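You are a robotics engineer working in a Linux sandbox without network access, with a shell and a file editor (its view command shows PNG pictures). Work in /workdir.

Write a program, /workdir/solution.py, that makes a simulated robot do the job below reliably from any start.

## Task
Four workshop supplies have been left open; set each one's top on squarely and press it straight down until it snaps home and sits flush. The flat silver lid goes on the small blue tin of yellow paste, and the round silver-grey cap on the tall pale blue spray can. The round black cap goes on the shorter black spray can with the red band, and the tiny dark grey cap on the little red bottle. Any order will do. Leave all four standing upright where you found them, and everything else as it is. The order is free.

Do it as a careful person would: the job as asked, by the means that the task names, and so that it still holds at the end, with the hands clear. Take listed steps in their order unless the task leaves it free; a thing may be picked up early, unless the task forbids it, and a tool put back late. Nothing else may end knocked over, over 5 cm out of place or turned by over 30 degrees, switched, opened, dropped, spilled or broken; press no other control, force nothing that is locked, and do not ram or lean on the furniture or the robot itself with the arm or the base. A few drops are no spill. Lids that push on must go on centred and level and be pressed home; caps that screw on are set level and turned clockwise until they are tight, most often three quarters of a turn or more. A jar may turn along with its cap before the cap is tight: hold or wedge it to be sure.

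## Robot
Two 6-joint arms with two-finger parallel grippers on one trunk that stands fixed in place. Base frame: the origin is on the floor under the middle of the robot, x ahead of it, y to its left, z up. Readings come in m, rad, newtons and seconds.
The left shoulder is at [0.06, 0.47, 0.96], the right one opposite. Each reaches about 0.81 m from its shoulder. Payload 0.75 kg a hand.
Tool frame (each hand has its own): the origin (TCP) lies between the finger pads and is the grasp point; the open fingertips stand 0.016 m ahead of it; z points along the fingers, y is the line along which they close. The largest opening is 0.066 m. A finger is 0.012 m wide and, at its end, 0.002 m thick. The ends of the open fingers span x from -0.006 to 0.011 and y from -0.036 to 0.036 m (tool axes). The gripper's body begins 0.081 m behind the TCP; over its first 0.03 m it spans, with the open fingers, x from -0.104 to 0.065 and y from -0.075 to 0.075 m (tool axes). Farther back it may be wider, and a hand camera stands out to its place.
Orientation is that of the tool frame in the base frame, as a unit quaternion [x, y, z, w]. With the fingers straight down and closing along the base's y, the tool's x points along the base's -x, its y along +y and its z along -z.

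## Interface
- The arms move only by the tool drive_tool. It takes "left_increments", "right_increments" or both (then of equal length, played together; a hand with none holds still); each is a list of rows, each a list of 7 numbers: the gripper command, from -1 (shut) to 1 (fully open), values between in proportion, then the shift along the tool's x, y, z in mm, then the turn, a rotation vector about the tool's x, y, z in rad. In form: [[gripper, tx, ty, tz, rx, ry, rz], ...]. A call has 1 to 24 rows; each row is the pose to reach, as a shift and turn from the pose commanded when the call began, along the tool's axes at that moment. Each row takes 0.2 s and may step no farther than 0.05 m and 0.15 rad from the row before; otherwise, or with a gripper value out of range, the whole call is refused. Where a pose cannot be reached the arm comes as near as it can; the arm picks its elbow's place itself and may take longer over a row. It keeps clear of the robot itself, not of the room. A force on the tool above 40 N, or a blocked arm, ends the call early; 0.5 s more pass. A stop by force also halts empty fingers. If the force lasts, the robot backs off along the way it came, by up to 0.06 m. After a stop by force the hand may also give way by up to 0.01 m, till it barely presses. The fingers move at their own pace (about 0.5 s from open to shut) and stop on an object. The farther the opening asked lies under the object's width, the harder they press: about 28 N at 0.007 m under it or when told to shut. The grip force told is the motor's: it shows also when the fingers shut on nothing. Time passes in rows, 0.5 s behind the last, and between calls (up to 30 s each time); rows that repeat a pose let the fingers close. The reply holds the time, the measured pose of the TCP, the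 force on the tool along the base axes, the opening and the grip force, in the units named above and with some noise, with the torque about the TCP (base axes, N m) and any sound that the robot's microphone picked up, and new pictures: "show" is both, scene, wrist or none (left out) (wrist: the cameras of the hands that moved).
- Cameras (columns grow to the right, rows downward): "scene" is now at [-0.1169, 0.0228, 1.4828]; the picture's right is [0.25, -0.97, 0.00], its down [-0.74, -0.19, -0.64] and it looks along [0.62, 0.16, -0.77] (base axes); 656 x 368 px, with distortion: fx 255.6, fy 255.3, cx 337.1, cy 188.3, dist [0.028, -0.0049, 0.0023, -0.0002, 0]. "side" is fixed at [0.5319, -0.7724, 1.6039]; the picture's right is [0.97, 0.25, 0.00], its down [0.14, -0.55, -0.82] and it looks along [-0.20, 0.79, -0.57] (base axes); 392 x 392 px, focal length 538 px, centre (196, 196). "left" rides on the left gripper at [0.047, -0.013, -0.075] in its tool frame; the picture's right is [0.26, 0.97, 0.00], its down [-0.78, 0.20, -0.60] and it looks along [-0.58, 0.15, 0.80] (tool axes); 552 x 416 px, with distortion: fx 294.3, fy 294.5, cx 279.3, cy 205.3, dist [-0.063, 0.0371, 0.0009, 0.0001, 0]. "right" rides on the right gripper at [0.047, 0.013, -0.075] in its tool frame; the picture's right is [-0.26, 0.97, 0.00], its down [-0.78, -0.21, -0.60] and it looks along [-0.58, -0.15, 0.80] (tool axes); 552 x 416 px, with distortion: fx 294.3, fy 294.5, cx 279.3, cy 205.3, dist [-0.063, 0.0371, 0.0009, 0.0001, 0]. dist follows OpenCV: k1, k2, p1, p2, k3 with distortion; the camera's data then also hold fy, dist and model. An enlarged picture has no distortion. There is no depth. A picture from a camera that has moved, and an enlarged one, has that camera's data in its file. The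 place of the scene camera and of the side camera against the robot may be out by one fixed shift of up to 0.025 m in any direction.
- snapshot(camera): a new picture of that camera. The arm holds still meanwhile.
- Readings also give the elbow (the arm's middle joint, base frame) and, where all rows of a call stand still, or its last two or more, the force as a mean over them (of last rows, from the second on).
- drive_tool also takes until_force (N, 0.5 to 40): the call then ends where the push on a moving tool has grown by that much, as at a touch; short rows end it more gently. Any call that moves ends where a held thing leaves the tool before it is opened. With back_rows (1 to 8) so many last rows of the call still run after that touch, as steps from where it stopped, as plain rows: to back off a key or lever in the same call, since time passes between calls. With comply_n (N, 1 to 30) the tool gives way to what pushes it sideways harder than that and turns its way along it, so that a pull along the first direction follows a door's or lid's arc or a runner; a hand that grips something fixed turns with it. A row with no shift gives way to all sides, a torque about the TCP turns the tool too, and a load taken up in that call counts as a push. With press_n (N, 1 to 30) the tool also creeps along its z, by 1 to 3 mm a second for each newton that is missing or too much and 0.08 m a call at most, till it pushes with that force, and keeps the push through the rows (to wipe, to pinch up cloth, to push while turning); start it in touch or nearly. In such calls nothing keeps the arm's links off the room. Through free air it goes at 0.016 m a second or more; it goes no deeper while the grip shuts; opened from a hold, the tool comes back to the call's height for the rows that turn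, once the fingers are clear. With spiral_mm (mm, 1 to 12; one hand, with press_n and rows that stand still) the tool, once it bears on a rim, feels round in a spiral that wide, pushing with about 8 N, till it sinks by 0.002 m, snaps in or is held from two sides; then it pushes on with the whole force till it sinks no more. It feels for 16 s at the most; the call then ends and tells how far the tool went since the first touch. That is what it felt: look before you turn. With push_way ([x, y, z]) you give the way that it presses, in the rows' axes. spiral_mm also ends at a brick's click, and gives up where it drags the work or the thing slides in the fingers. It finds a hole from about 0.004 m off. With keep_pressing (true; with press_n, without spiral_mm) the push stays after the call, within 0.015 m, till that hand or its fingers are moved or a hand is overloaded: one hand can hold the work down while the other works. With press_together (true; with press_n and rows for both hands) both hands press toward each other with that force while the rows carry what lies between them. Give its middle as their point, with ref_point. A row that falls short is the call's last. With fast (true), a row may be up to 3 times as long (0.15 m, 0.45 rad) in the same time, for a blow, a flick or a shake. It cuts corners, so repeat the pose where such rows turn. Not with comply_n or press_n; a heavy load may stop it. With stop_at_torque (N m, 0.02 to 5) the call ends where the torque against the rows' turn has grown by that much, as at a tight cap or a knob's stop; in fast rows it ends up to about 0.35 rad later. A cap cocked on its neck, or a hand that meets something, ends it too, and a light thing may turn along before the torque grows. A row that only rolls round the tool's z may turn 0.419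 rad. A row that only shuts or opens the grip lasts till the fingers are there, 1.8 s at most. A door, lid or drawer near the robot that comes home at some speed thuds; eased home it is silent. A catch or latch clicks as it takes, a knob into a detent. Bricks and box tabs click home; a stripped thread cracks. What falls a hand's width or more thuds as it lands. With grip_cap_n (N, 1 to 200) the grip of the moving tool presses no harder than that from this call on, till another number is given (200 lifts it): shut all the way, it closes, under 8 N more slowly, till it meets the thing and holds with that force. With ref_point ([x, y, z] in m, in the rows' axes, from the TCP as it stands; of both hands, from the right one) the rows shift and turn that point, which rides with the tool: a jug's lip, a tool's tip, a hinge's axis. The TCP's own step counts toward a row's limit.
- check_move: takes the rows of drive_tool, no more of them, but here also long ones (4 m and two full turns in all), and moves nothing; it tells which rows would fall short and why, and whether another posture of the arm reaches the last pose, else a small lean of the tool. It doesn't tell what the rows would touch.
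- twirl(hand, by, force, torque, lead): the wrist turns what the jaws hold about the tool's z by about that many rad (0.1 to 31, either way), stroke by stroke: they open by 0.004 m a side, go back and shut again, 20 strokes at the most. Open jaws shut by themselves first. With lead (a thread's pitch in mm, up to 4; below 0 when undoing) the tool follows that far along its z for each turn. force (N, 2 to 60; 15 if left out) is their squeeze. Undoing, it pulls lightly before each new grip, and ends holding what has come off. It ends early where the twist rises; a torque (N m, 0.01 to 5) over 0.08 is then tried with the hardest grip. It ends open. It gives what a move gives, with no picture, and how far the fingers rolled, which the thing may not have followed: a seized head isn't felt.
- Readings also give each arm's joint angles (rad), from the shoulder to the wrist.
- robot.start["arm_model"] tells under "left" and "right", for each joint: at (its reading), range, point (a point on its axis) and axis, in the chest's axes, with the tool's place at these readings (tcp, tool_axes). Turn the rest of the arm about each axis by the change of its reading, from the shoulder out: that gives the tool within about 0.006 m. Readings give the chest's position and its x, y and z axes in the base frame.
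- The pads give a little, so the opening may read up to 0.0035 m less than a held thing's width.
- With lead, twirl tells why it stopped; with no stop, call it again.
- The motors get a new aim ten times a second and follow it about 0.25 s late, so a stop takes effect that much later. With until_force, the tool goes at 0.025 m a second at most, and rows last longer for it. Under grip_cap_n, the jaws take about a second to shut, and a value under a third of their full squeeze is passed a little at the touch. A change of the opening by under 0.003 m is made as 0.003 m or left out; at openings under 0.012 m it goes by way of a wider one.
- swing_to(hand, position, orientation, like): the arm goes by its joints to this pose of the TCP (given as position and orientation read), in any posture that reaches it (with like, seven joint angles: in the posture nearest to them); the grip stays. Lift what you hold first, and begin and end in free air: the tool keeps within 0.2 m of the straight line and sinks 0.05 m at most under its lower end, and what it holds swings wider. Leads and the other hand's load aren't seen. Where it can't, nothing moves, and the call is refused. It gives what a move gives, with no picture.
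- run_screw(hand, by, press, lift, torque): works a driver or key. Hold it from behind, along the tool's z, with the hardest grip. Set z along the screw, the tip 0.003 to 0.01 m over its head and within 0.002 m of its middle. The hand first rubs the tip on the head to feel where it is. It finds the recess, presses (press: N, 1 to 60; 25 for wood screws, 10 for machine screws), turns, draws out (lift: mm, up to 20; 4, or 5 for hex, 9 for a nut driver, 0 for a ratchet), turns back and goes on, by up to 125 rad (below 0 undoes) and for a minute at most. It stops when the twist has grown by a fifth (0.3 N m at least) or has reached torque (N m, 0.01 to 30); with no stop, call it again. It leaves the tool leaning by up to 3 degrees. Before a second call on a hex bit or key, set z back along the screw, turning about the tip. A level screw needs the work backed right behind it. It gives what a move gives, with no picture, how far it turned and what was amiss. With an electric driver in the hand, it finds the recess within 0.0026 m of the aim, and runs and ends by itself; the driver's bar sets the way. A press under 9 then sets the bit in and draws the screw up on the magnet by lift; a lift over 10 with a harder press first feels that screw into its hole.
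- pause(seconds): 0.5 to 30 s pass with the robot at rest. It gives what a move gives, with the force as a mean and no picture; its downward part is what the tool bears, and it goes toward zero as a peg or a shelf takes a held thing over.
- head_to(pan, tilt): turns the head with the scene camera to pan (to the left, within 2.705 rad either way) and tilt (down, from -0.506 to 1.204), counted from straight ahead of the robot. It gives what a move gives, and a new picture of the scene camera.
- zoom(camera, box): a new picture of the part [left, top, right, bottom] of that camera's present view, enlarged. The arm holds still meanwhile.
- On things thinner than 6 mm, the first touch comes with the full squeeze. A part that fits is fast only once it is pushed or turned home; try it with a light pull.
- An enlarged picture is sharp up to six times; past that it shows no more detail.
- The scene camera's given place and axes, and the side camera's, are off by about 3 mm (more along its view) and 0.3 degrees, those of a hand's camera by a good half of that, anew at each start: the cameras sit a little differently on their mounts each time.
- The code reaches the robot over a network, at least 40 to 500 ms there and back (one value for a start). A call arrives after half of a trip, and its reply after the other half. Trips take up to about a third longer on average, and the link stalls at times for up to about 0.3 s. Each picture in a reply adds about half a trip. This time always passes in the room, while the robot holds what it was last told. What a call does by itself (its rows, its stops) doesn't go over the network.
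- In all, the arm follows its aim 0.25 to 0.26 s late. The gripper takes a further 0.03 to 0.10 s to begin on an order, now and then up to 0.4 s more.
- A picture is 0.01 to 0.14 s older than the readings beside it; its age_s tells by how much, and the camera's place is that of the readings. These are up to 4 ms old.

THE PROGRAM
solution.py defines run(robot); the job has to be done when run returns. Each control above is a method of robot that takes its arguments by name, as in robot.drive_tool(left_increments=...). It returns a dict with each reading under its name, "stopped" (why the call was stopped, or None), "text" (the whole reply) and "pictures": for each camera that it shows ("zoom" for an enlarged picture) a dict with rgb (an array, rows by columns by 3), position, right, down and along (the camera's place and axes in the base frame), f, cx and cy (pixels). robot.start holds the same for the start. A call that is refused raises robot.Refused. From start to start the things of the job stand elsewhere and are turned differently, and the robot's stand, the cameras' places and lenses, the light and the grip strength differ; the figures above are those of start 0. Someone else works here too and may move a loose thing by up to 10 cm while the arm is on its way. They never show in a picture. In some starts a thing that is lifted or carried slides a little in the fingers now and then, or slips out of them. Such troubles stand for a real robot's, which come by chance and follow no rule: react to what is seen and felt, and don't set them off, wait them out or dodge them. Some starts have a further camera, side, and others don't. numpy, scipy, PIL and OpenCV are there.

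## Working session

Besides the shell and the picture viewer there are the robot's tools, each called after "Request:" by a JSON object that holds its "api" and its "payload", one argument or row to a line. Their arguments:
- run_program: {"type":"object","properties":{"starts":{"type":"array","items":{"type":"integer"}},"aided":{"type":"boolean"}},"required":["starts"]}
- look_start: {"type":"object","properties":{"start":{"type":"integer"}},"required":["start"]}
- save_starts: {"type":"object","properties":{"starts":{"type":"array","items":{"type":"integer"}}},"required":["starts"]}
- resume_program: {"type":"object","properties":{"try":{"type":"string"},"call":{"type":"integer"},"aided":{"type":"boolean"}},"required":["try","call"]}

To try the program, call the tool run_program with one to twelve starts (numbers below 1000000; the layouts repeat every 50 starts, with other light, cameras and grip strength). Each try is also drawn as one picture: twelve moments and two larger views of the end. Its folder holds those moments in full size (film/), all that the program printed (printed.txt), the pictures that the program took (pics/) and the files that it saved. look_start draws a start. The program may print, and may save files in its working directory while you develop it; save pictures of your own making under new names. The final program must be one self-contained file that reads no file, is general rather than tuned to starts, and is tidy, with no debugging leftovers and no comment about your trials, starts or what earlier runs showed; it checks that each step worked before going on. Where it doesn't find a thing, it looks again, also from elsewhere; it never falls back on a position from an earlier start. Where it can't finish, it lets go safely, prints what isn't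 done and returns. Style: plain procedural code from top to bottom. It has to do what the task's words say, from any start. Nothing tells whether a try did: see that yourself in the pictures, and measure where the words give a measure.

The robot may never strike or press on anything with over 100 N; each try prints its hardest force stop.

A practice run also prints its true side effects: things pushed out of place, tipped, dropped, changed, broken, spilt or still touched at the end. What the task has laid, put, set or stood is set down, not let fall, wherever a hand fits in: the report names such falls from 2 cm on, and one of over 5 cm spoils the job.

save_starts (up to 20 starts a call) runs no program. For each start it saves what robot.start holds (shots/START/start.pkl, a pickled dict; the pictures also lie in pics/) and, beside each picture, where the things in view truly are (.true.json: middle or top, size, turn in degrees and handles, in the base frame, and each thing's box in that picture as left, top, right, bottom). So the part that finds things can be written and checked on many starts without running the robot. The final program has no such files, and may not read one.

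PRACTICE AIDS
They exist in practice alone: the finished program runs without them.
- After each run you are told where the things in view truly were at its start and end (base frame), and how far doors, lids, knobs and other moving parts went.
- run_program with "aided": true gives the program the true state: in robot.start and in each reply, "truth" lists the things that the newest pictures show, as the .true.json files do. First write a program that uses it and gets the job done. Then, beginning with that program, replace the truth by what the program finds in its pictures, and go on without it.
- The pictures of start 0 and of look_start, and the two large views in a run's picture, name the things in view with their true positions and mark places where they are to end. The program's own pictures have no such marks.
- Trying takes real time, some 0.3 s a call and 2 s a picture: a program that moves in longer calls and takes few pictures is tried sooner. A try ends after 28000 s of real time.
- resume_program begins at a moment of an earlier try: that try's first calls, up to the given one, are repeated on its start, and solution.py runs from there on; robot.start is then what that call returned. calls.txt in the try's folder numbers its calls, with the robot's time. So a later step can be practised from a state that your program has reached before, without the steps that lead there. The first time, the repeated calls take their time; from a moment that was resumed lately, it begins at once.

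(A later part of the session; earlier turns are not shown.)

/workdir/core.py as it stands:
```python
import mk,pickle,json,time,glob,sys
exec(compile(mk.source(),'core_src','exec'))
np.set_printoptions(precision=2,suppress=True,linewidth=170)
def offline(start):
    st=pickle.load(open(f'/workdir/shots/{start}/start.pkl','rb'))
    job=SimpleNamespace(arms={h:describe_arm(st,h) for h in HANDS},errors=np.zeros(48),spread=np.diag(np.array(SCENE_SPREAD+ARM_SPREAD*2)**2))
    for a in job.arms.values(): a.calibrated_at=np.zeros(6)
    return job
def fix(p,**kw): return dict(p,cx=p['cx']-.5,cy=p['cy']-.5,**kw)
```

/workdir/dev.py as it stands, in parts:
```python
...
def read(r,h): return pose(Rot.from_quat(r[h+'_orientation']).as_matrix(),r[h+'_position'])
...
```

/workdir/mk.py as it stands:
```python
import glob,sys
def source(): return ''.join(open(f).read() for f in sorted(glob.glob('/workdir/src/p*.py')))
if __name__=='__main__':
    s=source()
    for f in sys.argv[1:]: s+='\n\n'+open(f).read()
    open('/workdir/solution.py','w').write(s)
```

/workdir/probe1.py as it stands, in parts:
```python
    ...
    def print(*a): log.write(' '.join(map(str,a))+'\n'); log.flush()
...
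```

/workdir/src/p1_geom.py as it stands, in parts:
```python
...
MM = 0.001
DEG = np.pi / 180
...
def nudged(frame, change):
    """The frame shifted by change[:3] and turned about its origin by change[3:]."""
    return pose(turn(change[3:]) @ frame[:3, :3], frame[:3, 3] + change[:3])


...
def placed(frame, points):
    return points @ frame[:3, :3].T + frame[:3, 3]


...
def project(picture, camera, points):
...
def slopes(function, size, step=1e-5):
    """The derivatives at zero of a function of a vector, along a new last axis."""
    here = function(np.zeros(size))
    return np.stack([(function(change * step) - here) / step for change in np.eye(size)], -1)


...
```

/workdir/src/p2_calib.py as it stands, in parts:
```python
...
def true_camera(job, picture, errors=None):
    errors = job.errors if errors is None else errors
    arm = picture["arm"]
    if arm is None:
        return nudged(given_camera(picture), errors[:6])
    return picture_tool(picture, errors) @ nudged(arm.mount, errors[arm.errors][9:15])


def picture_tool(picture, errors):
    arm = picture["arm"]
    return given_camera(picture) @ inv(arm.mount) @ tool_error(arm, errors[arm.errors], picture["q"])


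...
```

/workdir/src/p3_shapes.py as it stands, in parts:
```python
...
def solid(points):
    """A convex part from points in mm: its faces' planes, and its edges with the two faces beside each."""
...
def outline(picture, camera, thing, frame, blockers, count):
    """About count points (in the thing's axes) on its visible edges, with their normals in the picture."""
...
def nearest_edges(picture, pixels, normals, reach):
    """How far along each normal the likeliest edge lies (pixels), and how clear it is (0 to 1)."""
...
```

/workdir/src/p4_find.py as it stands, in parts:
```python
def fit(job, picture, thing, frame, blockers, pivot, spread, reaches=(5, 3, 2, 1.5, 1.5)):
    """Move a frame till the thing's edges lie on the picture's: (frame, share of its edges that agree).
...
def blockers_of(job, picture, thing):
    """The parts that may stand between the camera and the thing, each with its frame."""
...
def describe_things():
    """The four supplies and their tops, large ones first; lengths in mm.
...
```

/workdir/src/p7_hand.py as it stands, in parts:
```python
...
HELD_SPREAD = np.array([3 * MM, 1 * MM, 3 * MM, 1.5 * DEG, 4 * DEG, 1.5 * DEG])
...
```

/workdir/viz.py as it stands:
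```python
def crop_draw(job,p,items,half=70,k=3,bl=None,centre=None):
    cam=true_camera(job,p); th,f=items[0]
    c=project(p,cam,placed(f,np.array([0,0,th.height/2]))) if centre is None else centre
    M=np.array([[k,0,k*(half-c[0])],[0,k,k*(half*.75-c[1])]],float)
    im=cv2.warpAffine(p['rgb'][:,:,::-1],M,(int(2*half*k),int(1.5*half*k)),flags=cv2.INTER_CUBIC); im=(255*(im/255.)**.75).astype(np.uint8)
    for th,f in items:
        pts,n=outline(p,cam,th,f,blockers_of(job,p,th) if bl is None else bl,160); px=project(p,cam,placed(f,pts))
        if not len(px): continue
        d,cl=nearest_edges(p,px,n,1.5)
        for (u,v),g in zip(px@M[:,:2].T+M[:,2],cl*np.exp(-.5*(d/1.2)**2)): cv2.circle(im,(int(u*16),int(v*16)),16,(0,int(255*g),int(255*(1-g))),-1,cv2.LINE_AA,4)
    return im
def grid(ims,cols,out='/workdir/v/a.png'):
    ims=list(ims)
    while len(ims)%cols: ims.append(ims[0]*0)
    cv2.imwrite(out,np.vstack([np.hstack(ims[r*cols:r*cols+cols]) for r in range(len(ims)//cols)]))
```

View /workdir/v/a.png

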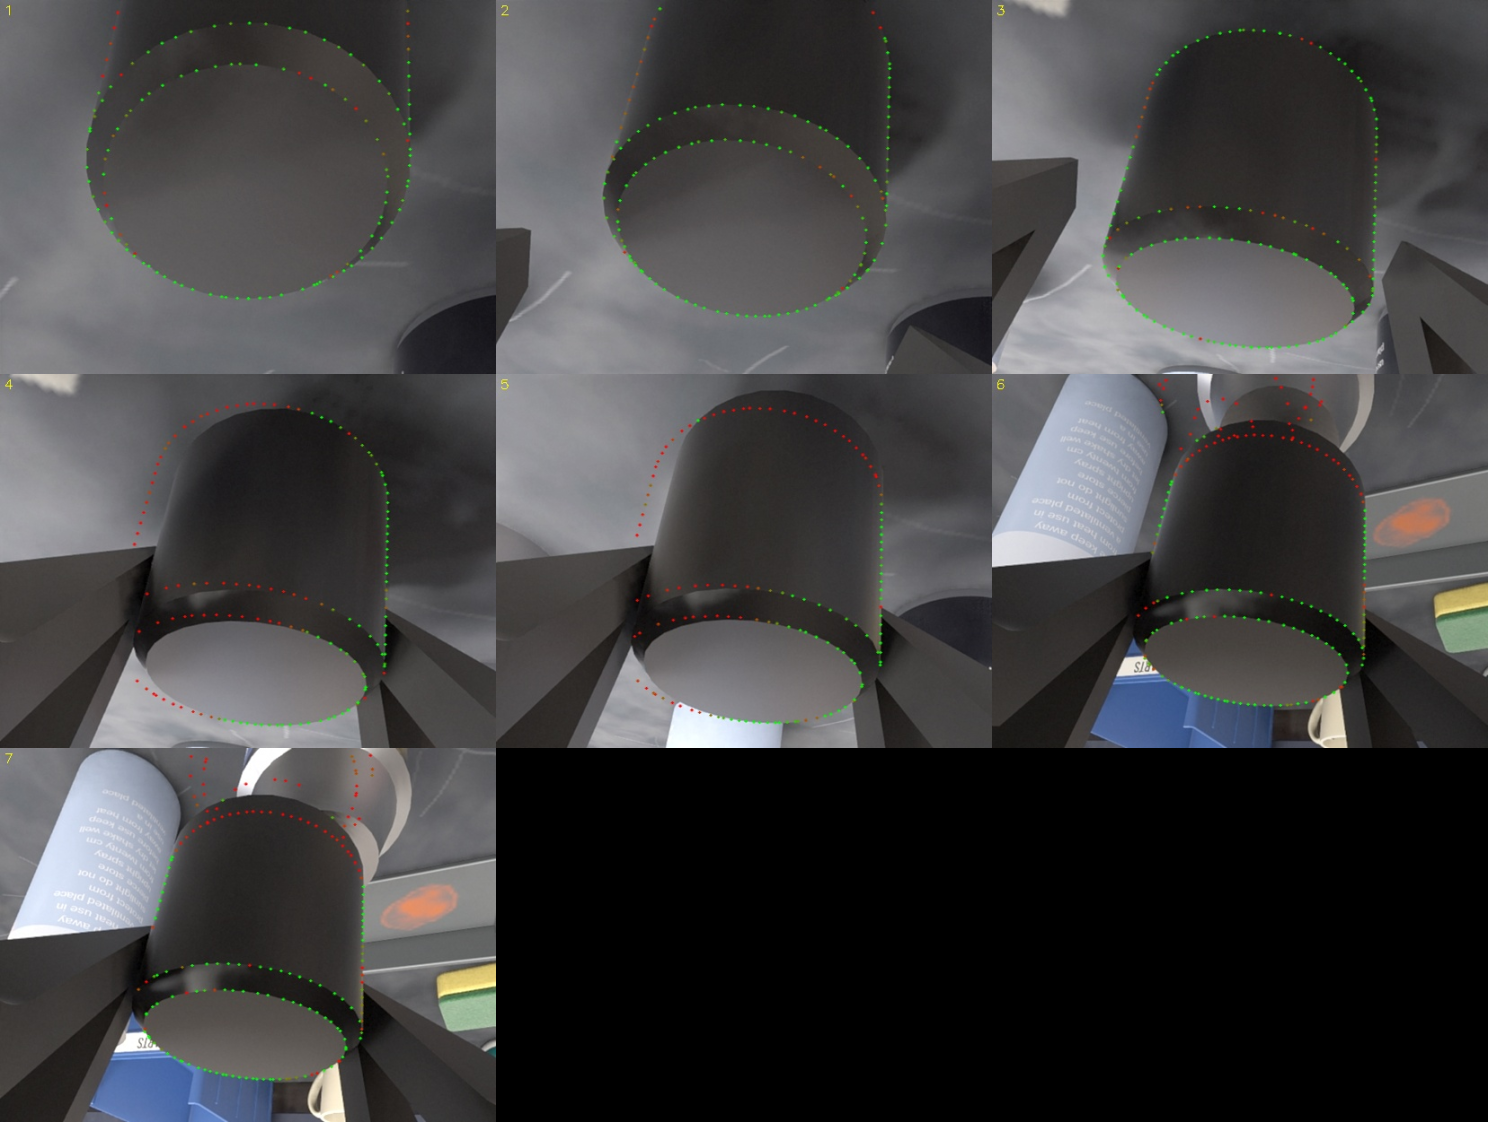

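```bash
cd /workdir && cat >> core.py <<'EOF'
def load(run,i):
    d=sorted(glob.glob('/workdir/runs/'+run+'*'))[0]; r=pickle.load(open(d+'/d%03d.pkl'%i,'rb'))
    job=offline(int(d.split('start')[1])%50); job.errors=r['errors']; job.things=describe_things()
    for n,t in job.things.items():
        t.frame=r['frames'][n]; t.in_hand=r['in_hand'][n]
    p=dict(r['picture']); p['arm']=job.arms[p['arm']] if p['arm'] else None
    if 'mounts' in r:
        for h,m in r['mounts'].items(): job.arms[h].mount=m
    return job,p,r
EOF
cat > t20.py <<'EOF'
from core import *
exec(open('viz.py').read())
ims=[]
for i in (4,5,6,7):
    job,p,r=load('013',i); top=job.things['black cap']; tool=picture_tool(p,job.errors)
    f0=tool@load('013',3)[0].things['black cap'].frame if 0 else top.frame
    best=[]
    pts=top.parts[0].points/MM
    for sy in np.arange(.88,1.001,.01):
        for sx in np.arange(1,1.11,.02):
            th=SimpleNamespace(parts=[solid(pts*(sx,sy,1))],height=top.height)
            f,s=fit(job,p,th,f0,blockers_of(job,p,top),tool,HELD_SPREAD,(12,8,5,3,2,1.5,1.5)); best.append((s,sx,sy,f,th))
    best.sort(key=lambda b:-b[0])
    for b in best[:4]: print(i,np.round(b[:3],2),(inv(tool)@b[3])[:3,3]/MM,b[3][:3,2]/DEG)
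    ims.append(crop_draw(job,p,[(best[0][4],best[0][3])],270,1.3,blockers_of(job,p,top),(276,208)))
grid(ims,2)
EOF
python t20.py
```

```text
4 [0.49 1.   0.99] [18.38 -2.07 24.45] [ 0.03  0.38 57.29]
4 [0.48 1.   1.  ] [18.24 -2.2  24.56] [ 0.06  0.39 57.29]
4 [0.48 1.   0.98] [18.41 -1.87 24.5 ] [-0.08  0.42 57.29]
4 [0.46 1.   0.97] [18.64 -1.82 24.25] [-0.03  0.39 57.29]
5 [0.45 1.   0.99] [17.61 -1.99 25.31] [ 0.87  0.88 57.28]
5 [0.45 1.   1.  ] [17.49 -2.11 25.42] [ 0.91  0.85 57.28]
5 [0.43 1.   0.98] [17.49 -1.69 25.53] [ 0.69  0.89 57.28]
5 [0.43 1.02 1.  ] [17.25 -2.   25.91] [ 0.87  0.81 57.28]
6 [0.68 1.   0.99] [18.82 -0.6  23.94] [ 0.51 -0.15 57.29]
6 [0.68 1.   0.98] [19.11 -0.64 23.51] [ 0.59 -0.08 57.29]
6 [0.67 1.   1.  ] [18.55 -0.59 24.31] [ 0.44 -0.23 57.29]
6 [0.67 1.02 1.  ] [18.18 -0.43 24.83] [ 0.57 -0.06 57.29]
7 [0.69 1.   1.  ] [18.14 -0.28 24.75] [-0.94 -0.23 57.29]
7 [0.68 1.   0.99] [18.43 -0.32 24.33] [-0.86 -0.13 57.29]
7 [0.66 1.   0.98] [18.69 -0.32 23.95] [-0.81 -0.06 57.29]
7 [0.66 1.02 1.  ] [17.8  -0.14 25.22] [-0.8  -0.05 57.29]
```

View /workdir/v/a.png

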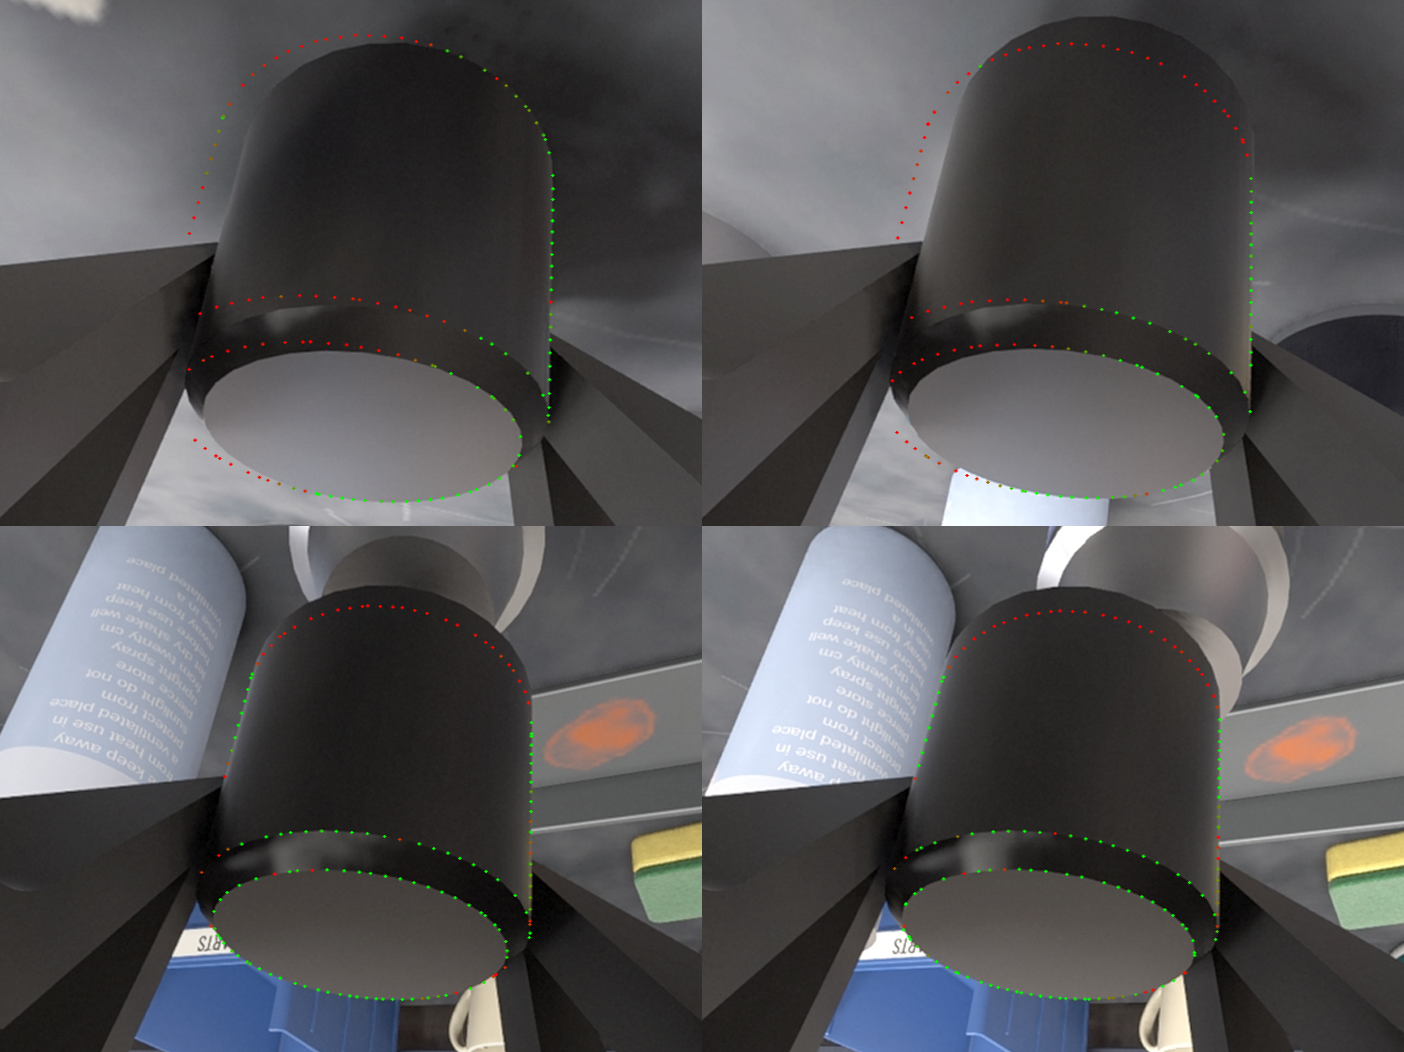

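```bash
cd /workdir && cat > t20.py <<'EOF'
from core import *
exec(open('viz.py').read())
ims=[]; rng=np.random.default_rng(0)
job,p,r=load('013',3); print('before',(inv(picture_tool(p,job.errors))@job.things['black cap'].frame)[:3,3]/MM)
for i in (4,5,6,7):
    job,p,r=load('013',i); top=job.things['black cap']; tool=picture_tool(p,job.errors)
    f0=top.frame
    pts=top.parts[0].points/MM
    allb=[]
    for sx,sy in ((1,1),(1,.96),(1.03,.96),(1,.92),(1.05,.92)):
        best=[]
        th=SimpleNamespace(parts=[solid(pts*(sx,sy,1))],height=top.height)
        for k in range(14):
            f1=tool@nudged(np.eye(4),rng.normal(size=6)*[.002,.0015,.002,.03,.07,.03])@inv(tool)@f0
            f,s=fit(job,p,th,f1,blockers_of(job,p,top),tool,HELD_SPREAD*3,(20,12,8,5,3,2,1.5,1.5)); best.append((s,sx,sy,f,th))
        b=max(best,key=lambda b:b[0]); allb.append(b)
        print(i,np.round(b[:3],2),(inv(tool)@b[3])[:3,3]/MM,b[3][:3,2]/DEG,b[3][:3,3]/MM)
    b=max(allb,key=lambda b:b[0])
    ims.append(crop_draw(job,p,[(b[4],b[3])],270,1.3,blockers_of(job,p,top),(276,208)))
grid(ims,2)
EOF
python t20.py
```

```text
before [18.87 -0.42 25.85]
4 [0.49 1.   1.  ] [18.18 -2.13 24.65] [ 0.24  0.39 57.29] [392.37 169.48 900.61]
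4 [0.42 1.   0.96] [17.1  -0.78 26.04] [ 0.47  1.38 57.28] [394.49 169.29 899.95]
4 [0.45 1.03 0.96] [15.78 -0.39 27.65] [ 0.9   2.53 57.23] [396.14 168.21 899.21]
4 [0.43 1.   0.92] [16.86 -0.19 25.61] [ 0.02  2.47 57.24] [394.89 169.72 900.45]
4 [0.39 1.05 0.92] [16.18  0.74 27.52] [ 0.78  1.83 57.26] [396.64 169.3  899.13]
5 [0.56 1.   1.  ] [13.77  0.39 30.31] [-0.37  1.53 57.27] [397.22 167.17 925.84]
5 [0.51 1.   0.96] [14.95  0.34 28.56] [-0.24  1.73 57.27] [395.84 168.47 926.79]
5 [0.46 1.03 0.96] [15.75 -0.64 27.74] [ 1.37  2.37 57.23] [394.37 168.54 927.1 ]
5 [0.48 1.   0.92] [17.53 -1.44 25.23] [ 1.78  2.72 57.2 ] [391.83 169.92 928.41]
5 [0.45 1.05 0.92] [17.33 -1.21 25.51] [ 2.52  2.83 57.17] [392.21 169.87 928.26]
6 [0.68 1.   1.  ] [18.45 -0.54 24.43] [ 0.37 -0.21 57.29] [ 489.88  185.52 1071.7 ]
6 [0.64 1.   0.96] [19.58 -0.71 22.77] [ 0.65  0.18 57.29] [ 488.3   186.39 1072.58]
6 [0.56 1.03 0.96] [19.34 -0.95 23.15] [ 1.22  0.71 57.28] [ 488.49  185.97 1072.37]
6 [0.52 1.   0.92] [21.02 -0.79 20.82] [ 1.06  0.23 57.29] [ 486.42  187.57 1073.56]
6 [0.44 1.05 0.92] [18.96 -0.18 23.05] [ 0.5   1.37 57.28] [ 489.16  186.45 1072.65]
7 [0.52 1.   1.  ] [20.39 -2.09 21.62] [ 0.64  0.04 57.29] [ 475.71  176.6  1066.37]
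7 [0.61 1.   0.96] [19.99 -0.96 22.27] [ 0.    0.28 57.3 ] [ 476.9   177.18 1066.04]
7 [0.59 1.03 0.96] [19.32 -1.   23.14] [ 0.25  0.89 57.29] [ 477.74  176.59 1065.63]
7 [0.53 1.   0.92] [21.03 -1.4  20.69] [ 0.37  0.96 57.29] [ 475.22  177.72 1066.86]
7 [0.46 1.05 0.92] [19.56 -1.11 22.36] [ 0.26  1.91 57.26] [ 477.17  176.82 1066.17]
```

View /workdir/v/a.png

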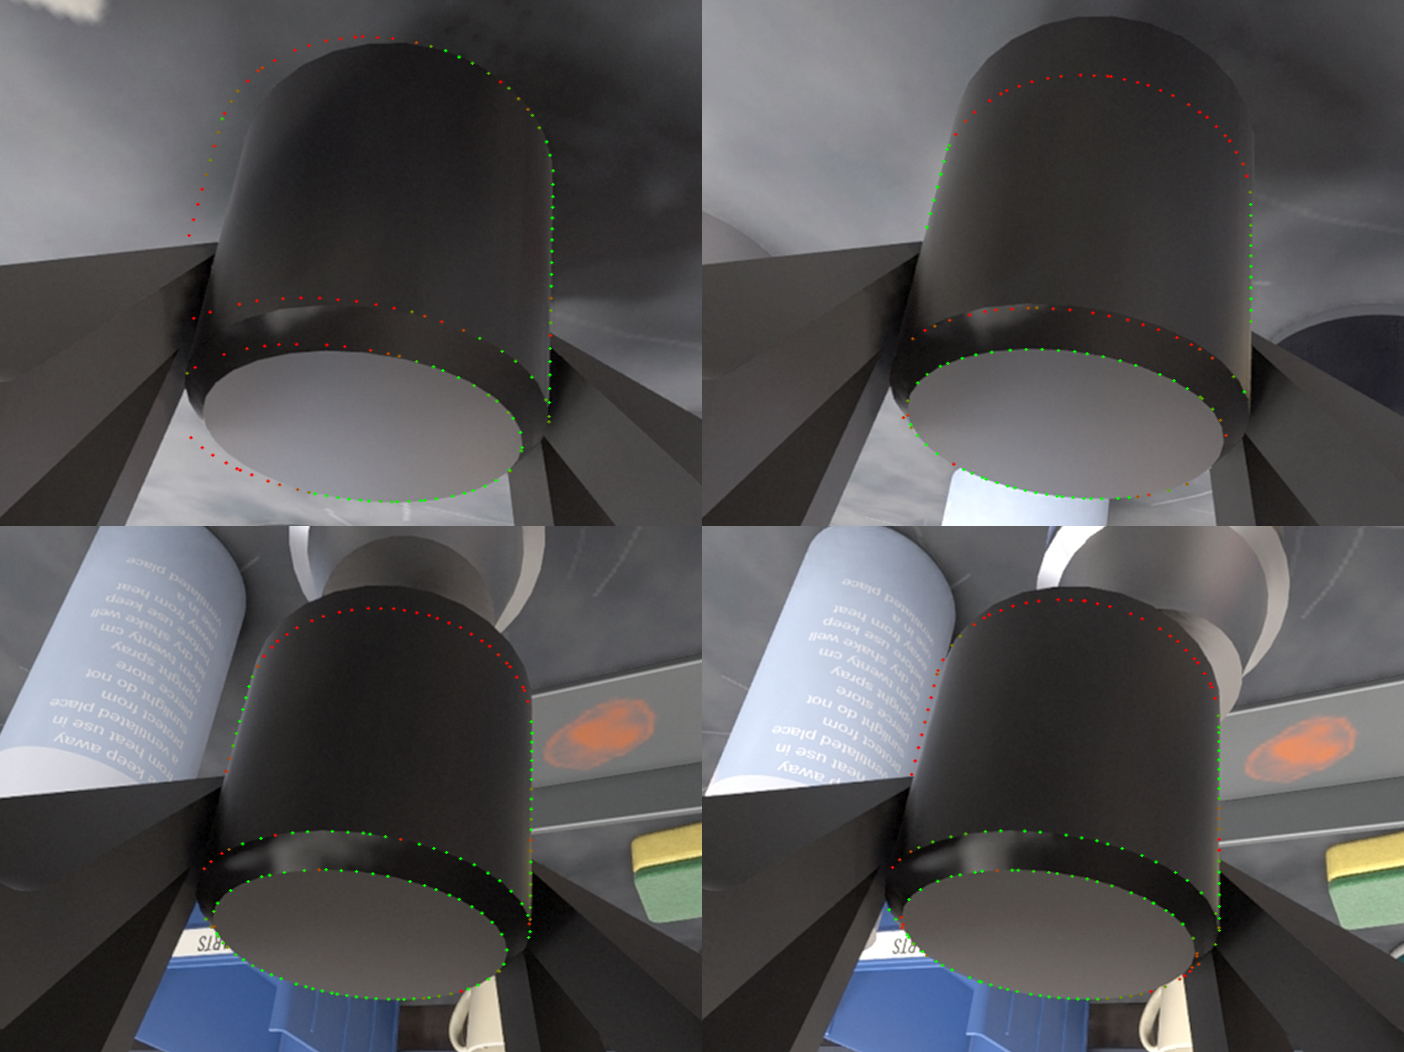

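```bash
cd /workdir && grep -o 'left_finger_gap[^,]*' runs/013_start0/calls.txt | tail -3; tail -32 runs/013_start0/calls.txt | cut -c1-150; python - <<'EOF'
from core import *
ims=[]
for i in (3,4,5,6):
    job,p,r=load('013',i); print(i,p['gap'],p['f'],p.get('age_s'))
    ims.append(cv2.resize((255*(p['rgb'][:,:,::-1]/255.)**.55).astype(np.uint8),None,fx=1.35,fy=1.35))
cv2.imwrite('v/a.png',np.vstack([np.hstack(ims[:2]),np.hstack(ims[2:])]))
EOF
```

```text
41 102.3 s drive_tool
42 103.5 s drive_tool
43 104.6 s drive_tool
44 105.7 s drive_tool
45 107.0 s drive_tool
46 107.9 s drive_tool
47 108.6 s zoom
48 110.7 s drive_tool
49 112.0 s drive_tool
50 112.9 s drive_tool
51 113.6 s zoom
52 115.7 s drive_tool
53 116.6 s drive_tool
54 117.3 s zoom
55 119.8 s drive_tool
56 120.7 s drive_tool
57 121.4 s zoom
58 126.4 s drive_tool
59 127.3 s drive_tool
60 128.0 s zoom
61 130.1 s drive_tool
62 131.2 s drive_tool
63 132.1 s drive_tool
64 132.8 s zoom
65 134.9 s drive_tool
66 136.4 s drive_tool
67 137.9 s drive_tool
68 139.4 s drive_tool
69 141.0 s drive_tool
70 142.3 s drive_tool
71 143.6 s drive_tool
72 144.7 s drive_tool
3 0.0659 549.0 0.052
4 0.0413 550.9 0.027
5 0.0413 545.3 0.051
6 0.0454 465.8 0.039
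```

View /workdir/v/a.png

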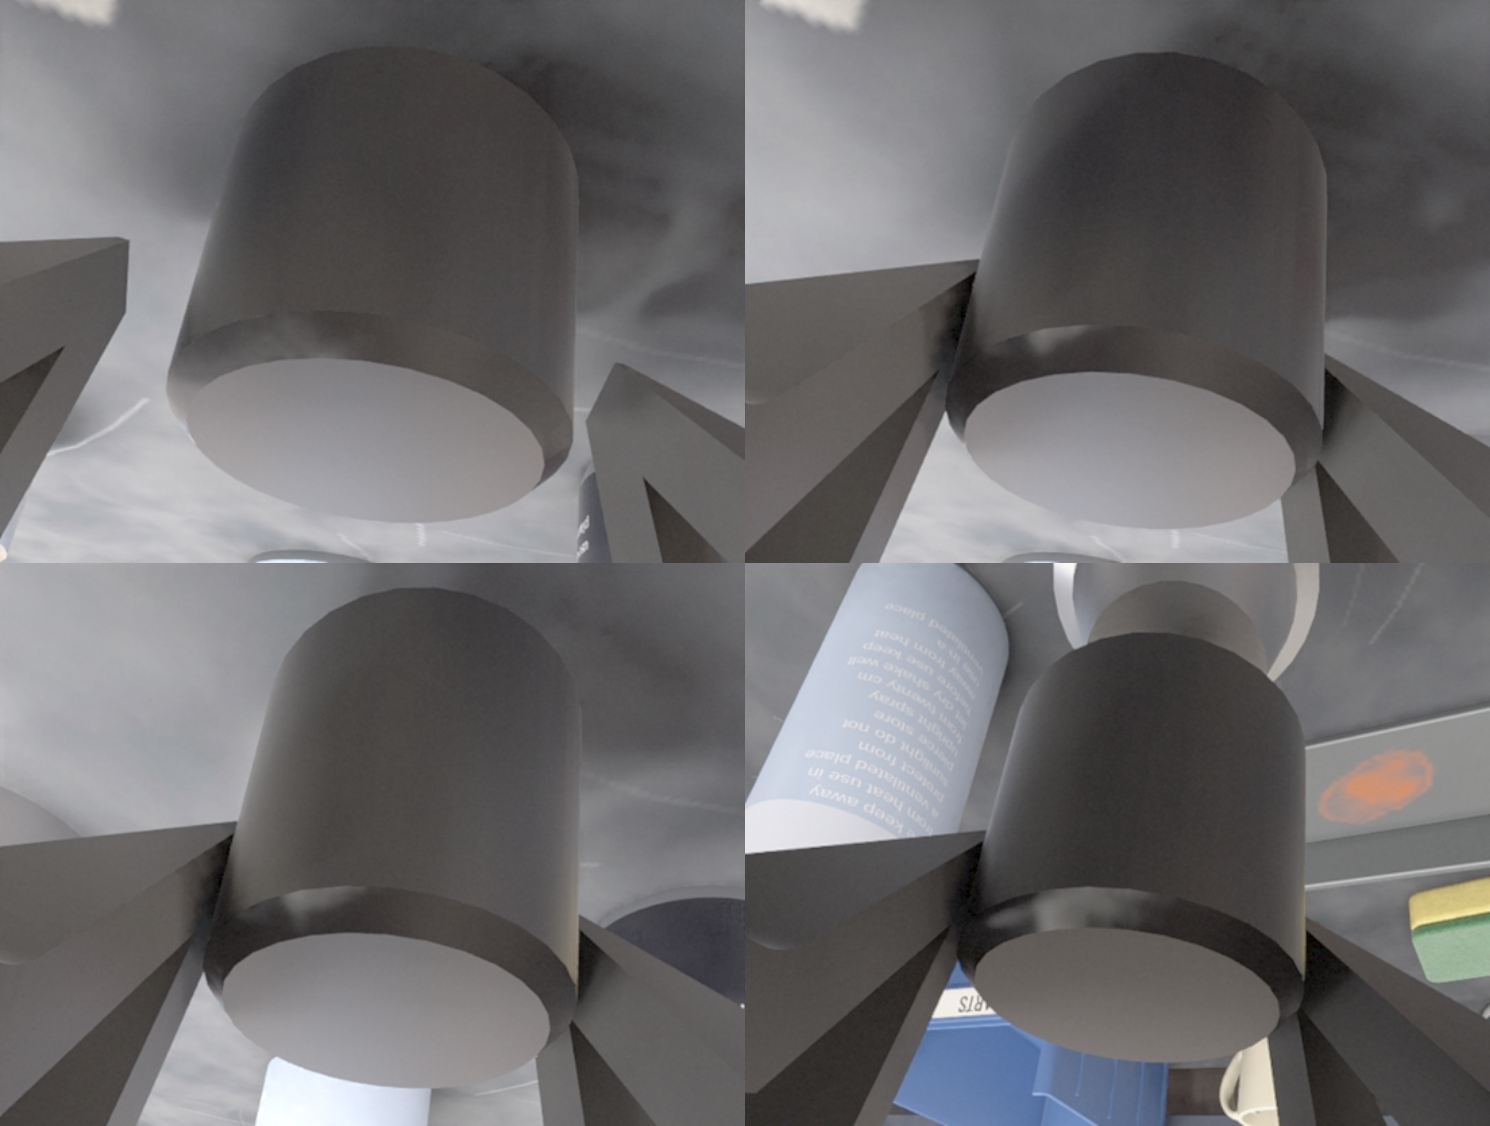

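```bash
cd /workdir && cat > t20.py <<'EOF'
from core import *
from scipy.optimize import minimize
exec(open('viz.py').read())
ims=[]; rng=np.random.default_rng(0)
job,p,r=load('013',3); ih=inv(picture_tool(p,job.errors))@job.things['black cap'].frame
for i in (4,5,6,7):
    job,p,r=load('013',i); top=job.things['black cap']; tool=picture_tool(p,job.errors); cam=true_camera(job,p)
    f0=tool@ih; pts=top.parts[0].points/MM; bl=blockers_of(job,p,top)[-2:]
    def model(x): return SimpleNamespace(parts=[solid((pts-(0,0,19))*(1+x[:3])+(0,0,19))],height=top.height), f0@nudged(np.eye(4),np.r_[x[3:8],0])
    res=[]
    for s in ((0,0,0),(-.1,-.1,.1),(0,-.1,.05),(.05,-.1,0),(-.05,-.05,.05),(0,-.02,.05)):
        x=np.r_[s,np.zeros(5)]
        for reach in (12,8,5,5,3,3,2,2,1.5,1.5):
            th,f=model(x); P,n=outline(p,cam,th,f,bl,300); U=(P/MM-(0,0,19))/(1+x[:3])
            def across(d):
                y=x+d; return np.sum(project(p,cam,placed(f0@nudged(np.eye(4),np.r_[y[3:8],0]),(U*(1+y[:3])+(0,0,19))*MM))*n,1)
            off,cl=nearest_edges(p,project(p,cam,placed(f,P)),n,reach); J=slopes(across,8); st=np.zeros(8); tr=1/np.array([.1,.1,.1,.002,.002,.003,.02,.03])**2
            for w in reach*np.array([2,1,.7,.6]):
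                W=J.T*cl/(1+((off-J@st)/w)**2)**2/20; st=np.linalg.solve(W@J+np.diag(tr),W@off-tr*x)
            x=x+st
        res.append((np.mean(cl*np.exp(-.5*((off-J@st)/1.2)**2)),x))
    res.sort(key=lambda a:-a[0])
    for s,x in res[:3]: print(i,'%.2f'%s,x[:3]*100,x[3:6]/MM,x[6:]/DEG)
    ims.append(crop_draw(job,p,[model(res[0][1])],270,1.3,bl,(276,208)))
grid(ims,2)
EOF
python t20.py
```

```text
4 0.76 [-8.78 -6.96  6.73] [ 0.42 -0.19  0.19] [-1.34 -1.  ]
4 0.76 [-8.86 -7.04  6.77] [ 0.44 -0.18  0.18] [-1.33 -1.03]
4 0.76 [-8.87 -7.01  6.78] [ 0.43 -0.18  0.18] [-1.34 -1.03]
5 0.73 [-9.66 -7.8  17.67] [-0.61  0.38 -1.36] [-1.09 -0.5 ]
5 0.73 [-9.68 -7.78 17.62] [-0.61  0.38 -1.37] [-1.06 -0.51]
5 0.73 [-9.66 -7.79 17.64] [-0.61  0.38 -1.36] [-1.08 -0.5 ]
6 0.79 [-0.22 -0.39 10.94] [-0.64  0.43 -0.47] [-0.22  0.9 ]
6 0.78 [-0.34 -0.36 10.97] [-0.64  0.42 -0.48] [-0.25  0.87]
6 0.78 [-0.32 -0.37 10.98] [-0.64  0.42 -0.48] [-0.26  0.88]
7 0.77 [-1.15 -1.32 11.93] [-0.49  0.58 -0.56] [-0.17  0.5 ]
7 0.77 [-0.96 -1.29 11.84] [-0.5   0.57 -0.54] [-0.23  0.59]
7 0.76 [-1.09 -1.31 11.97] [-0.5   0.59 -0.55] [-0.15  0.58]
```

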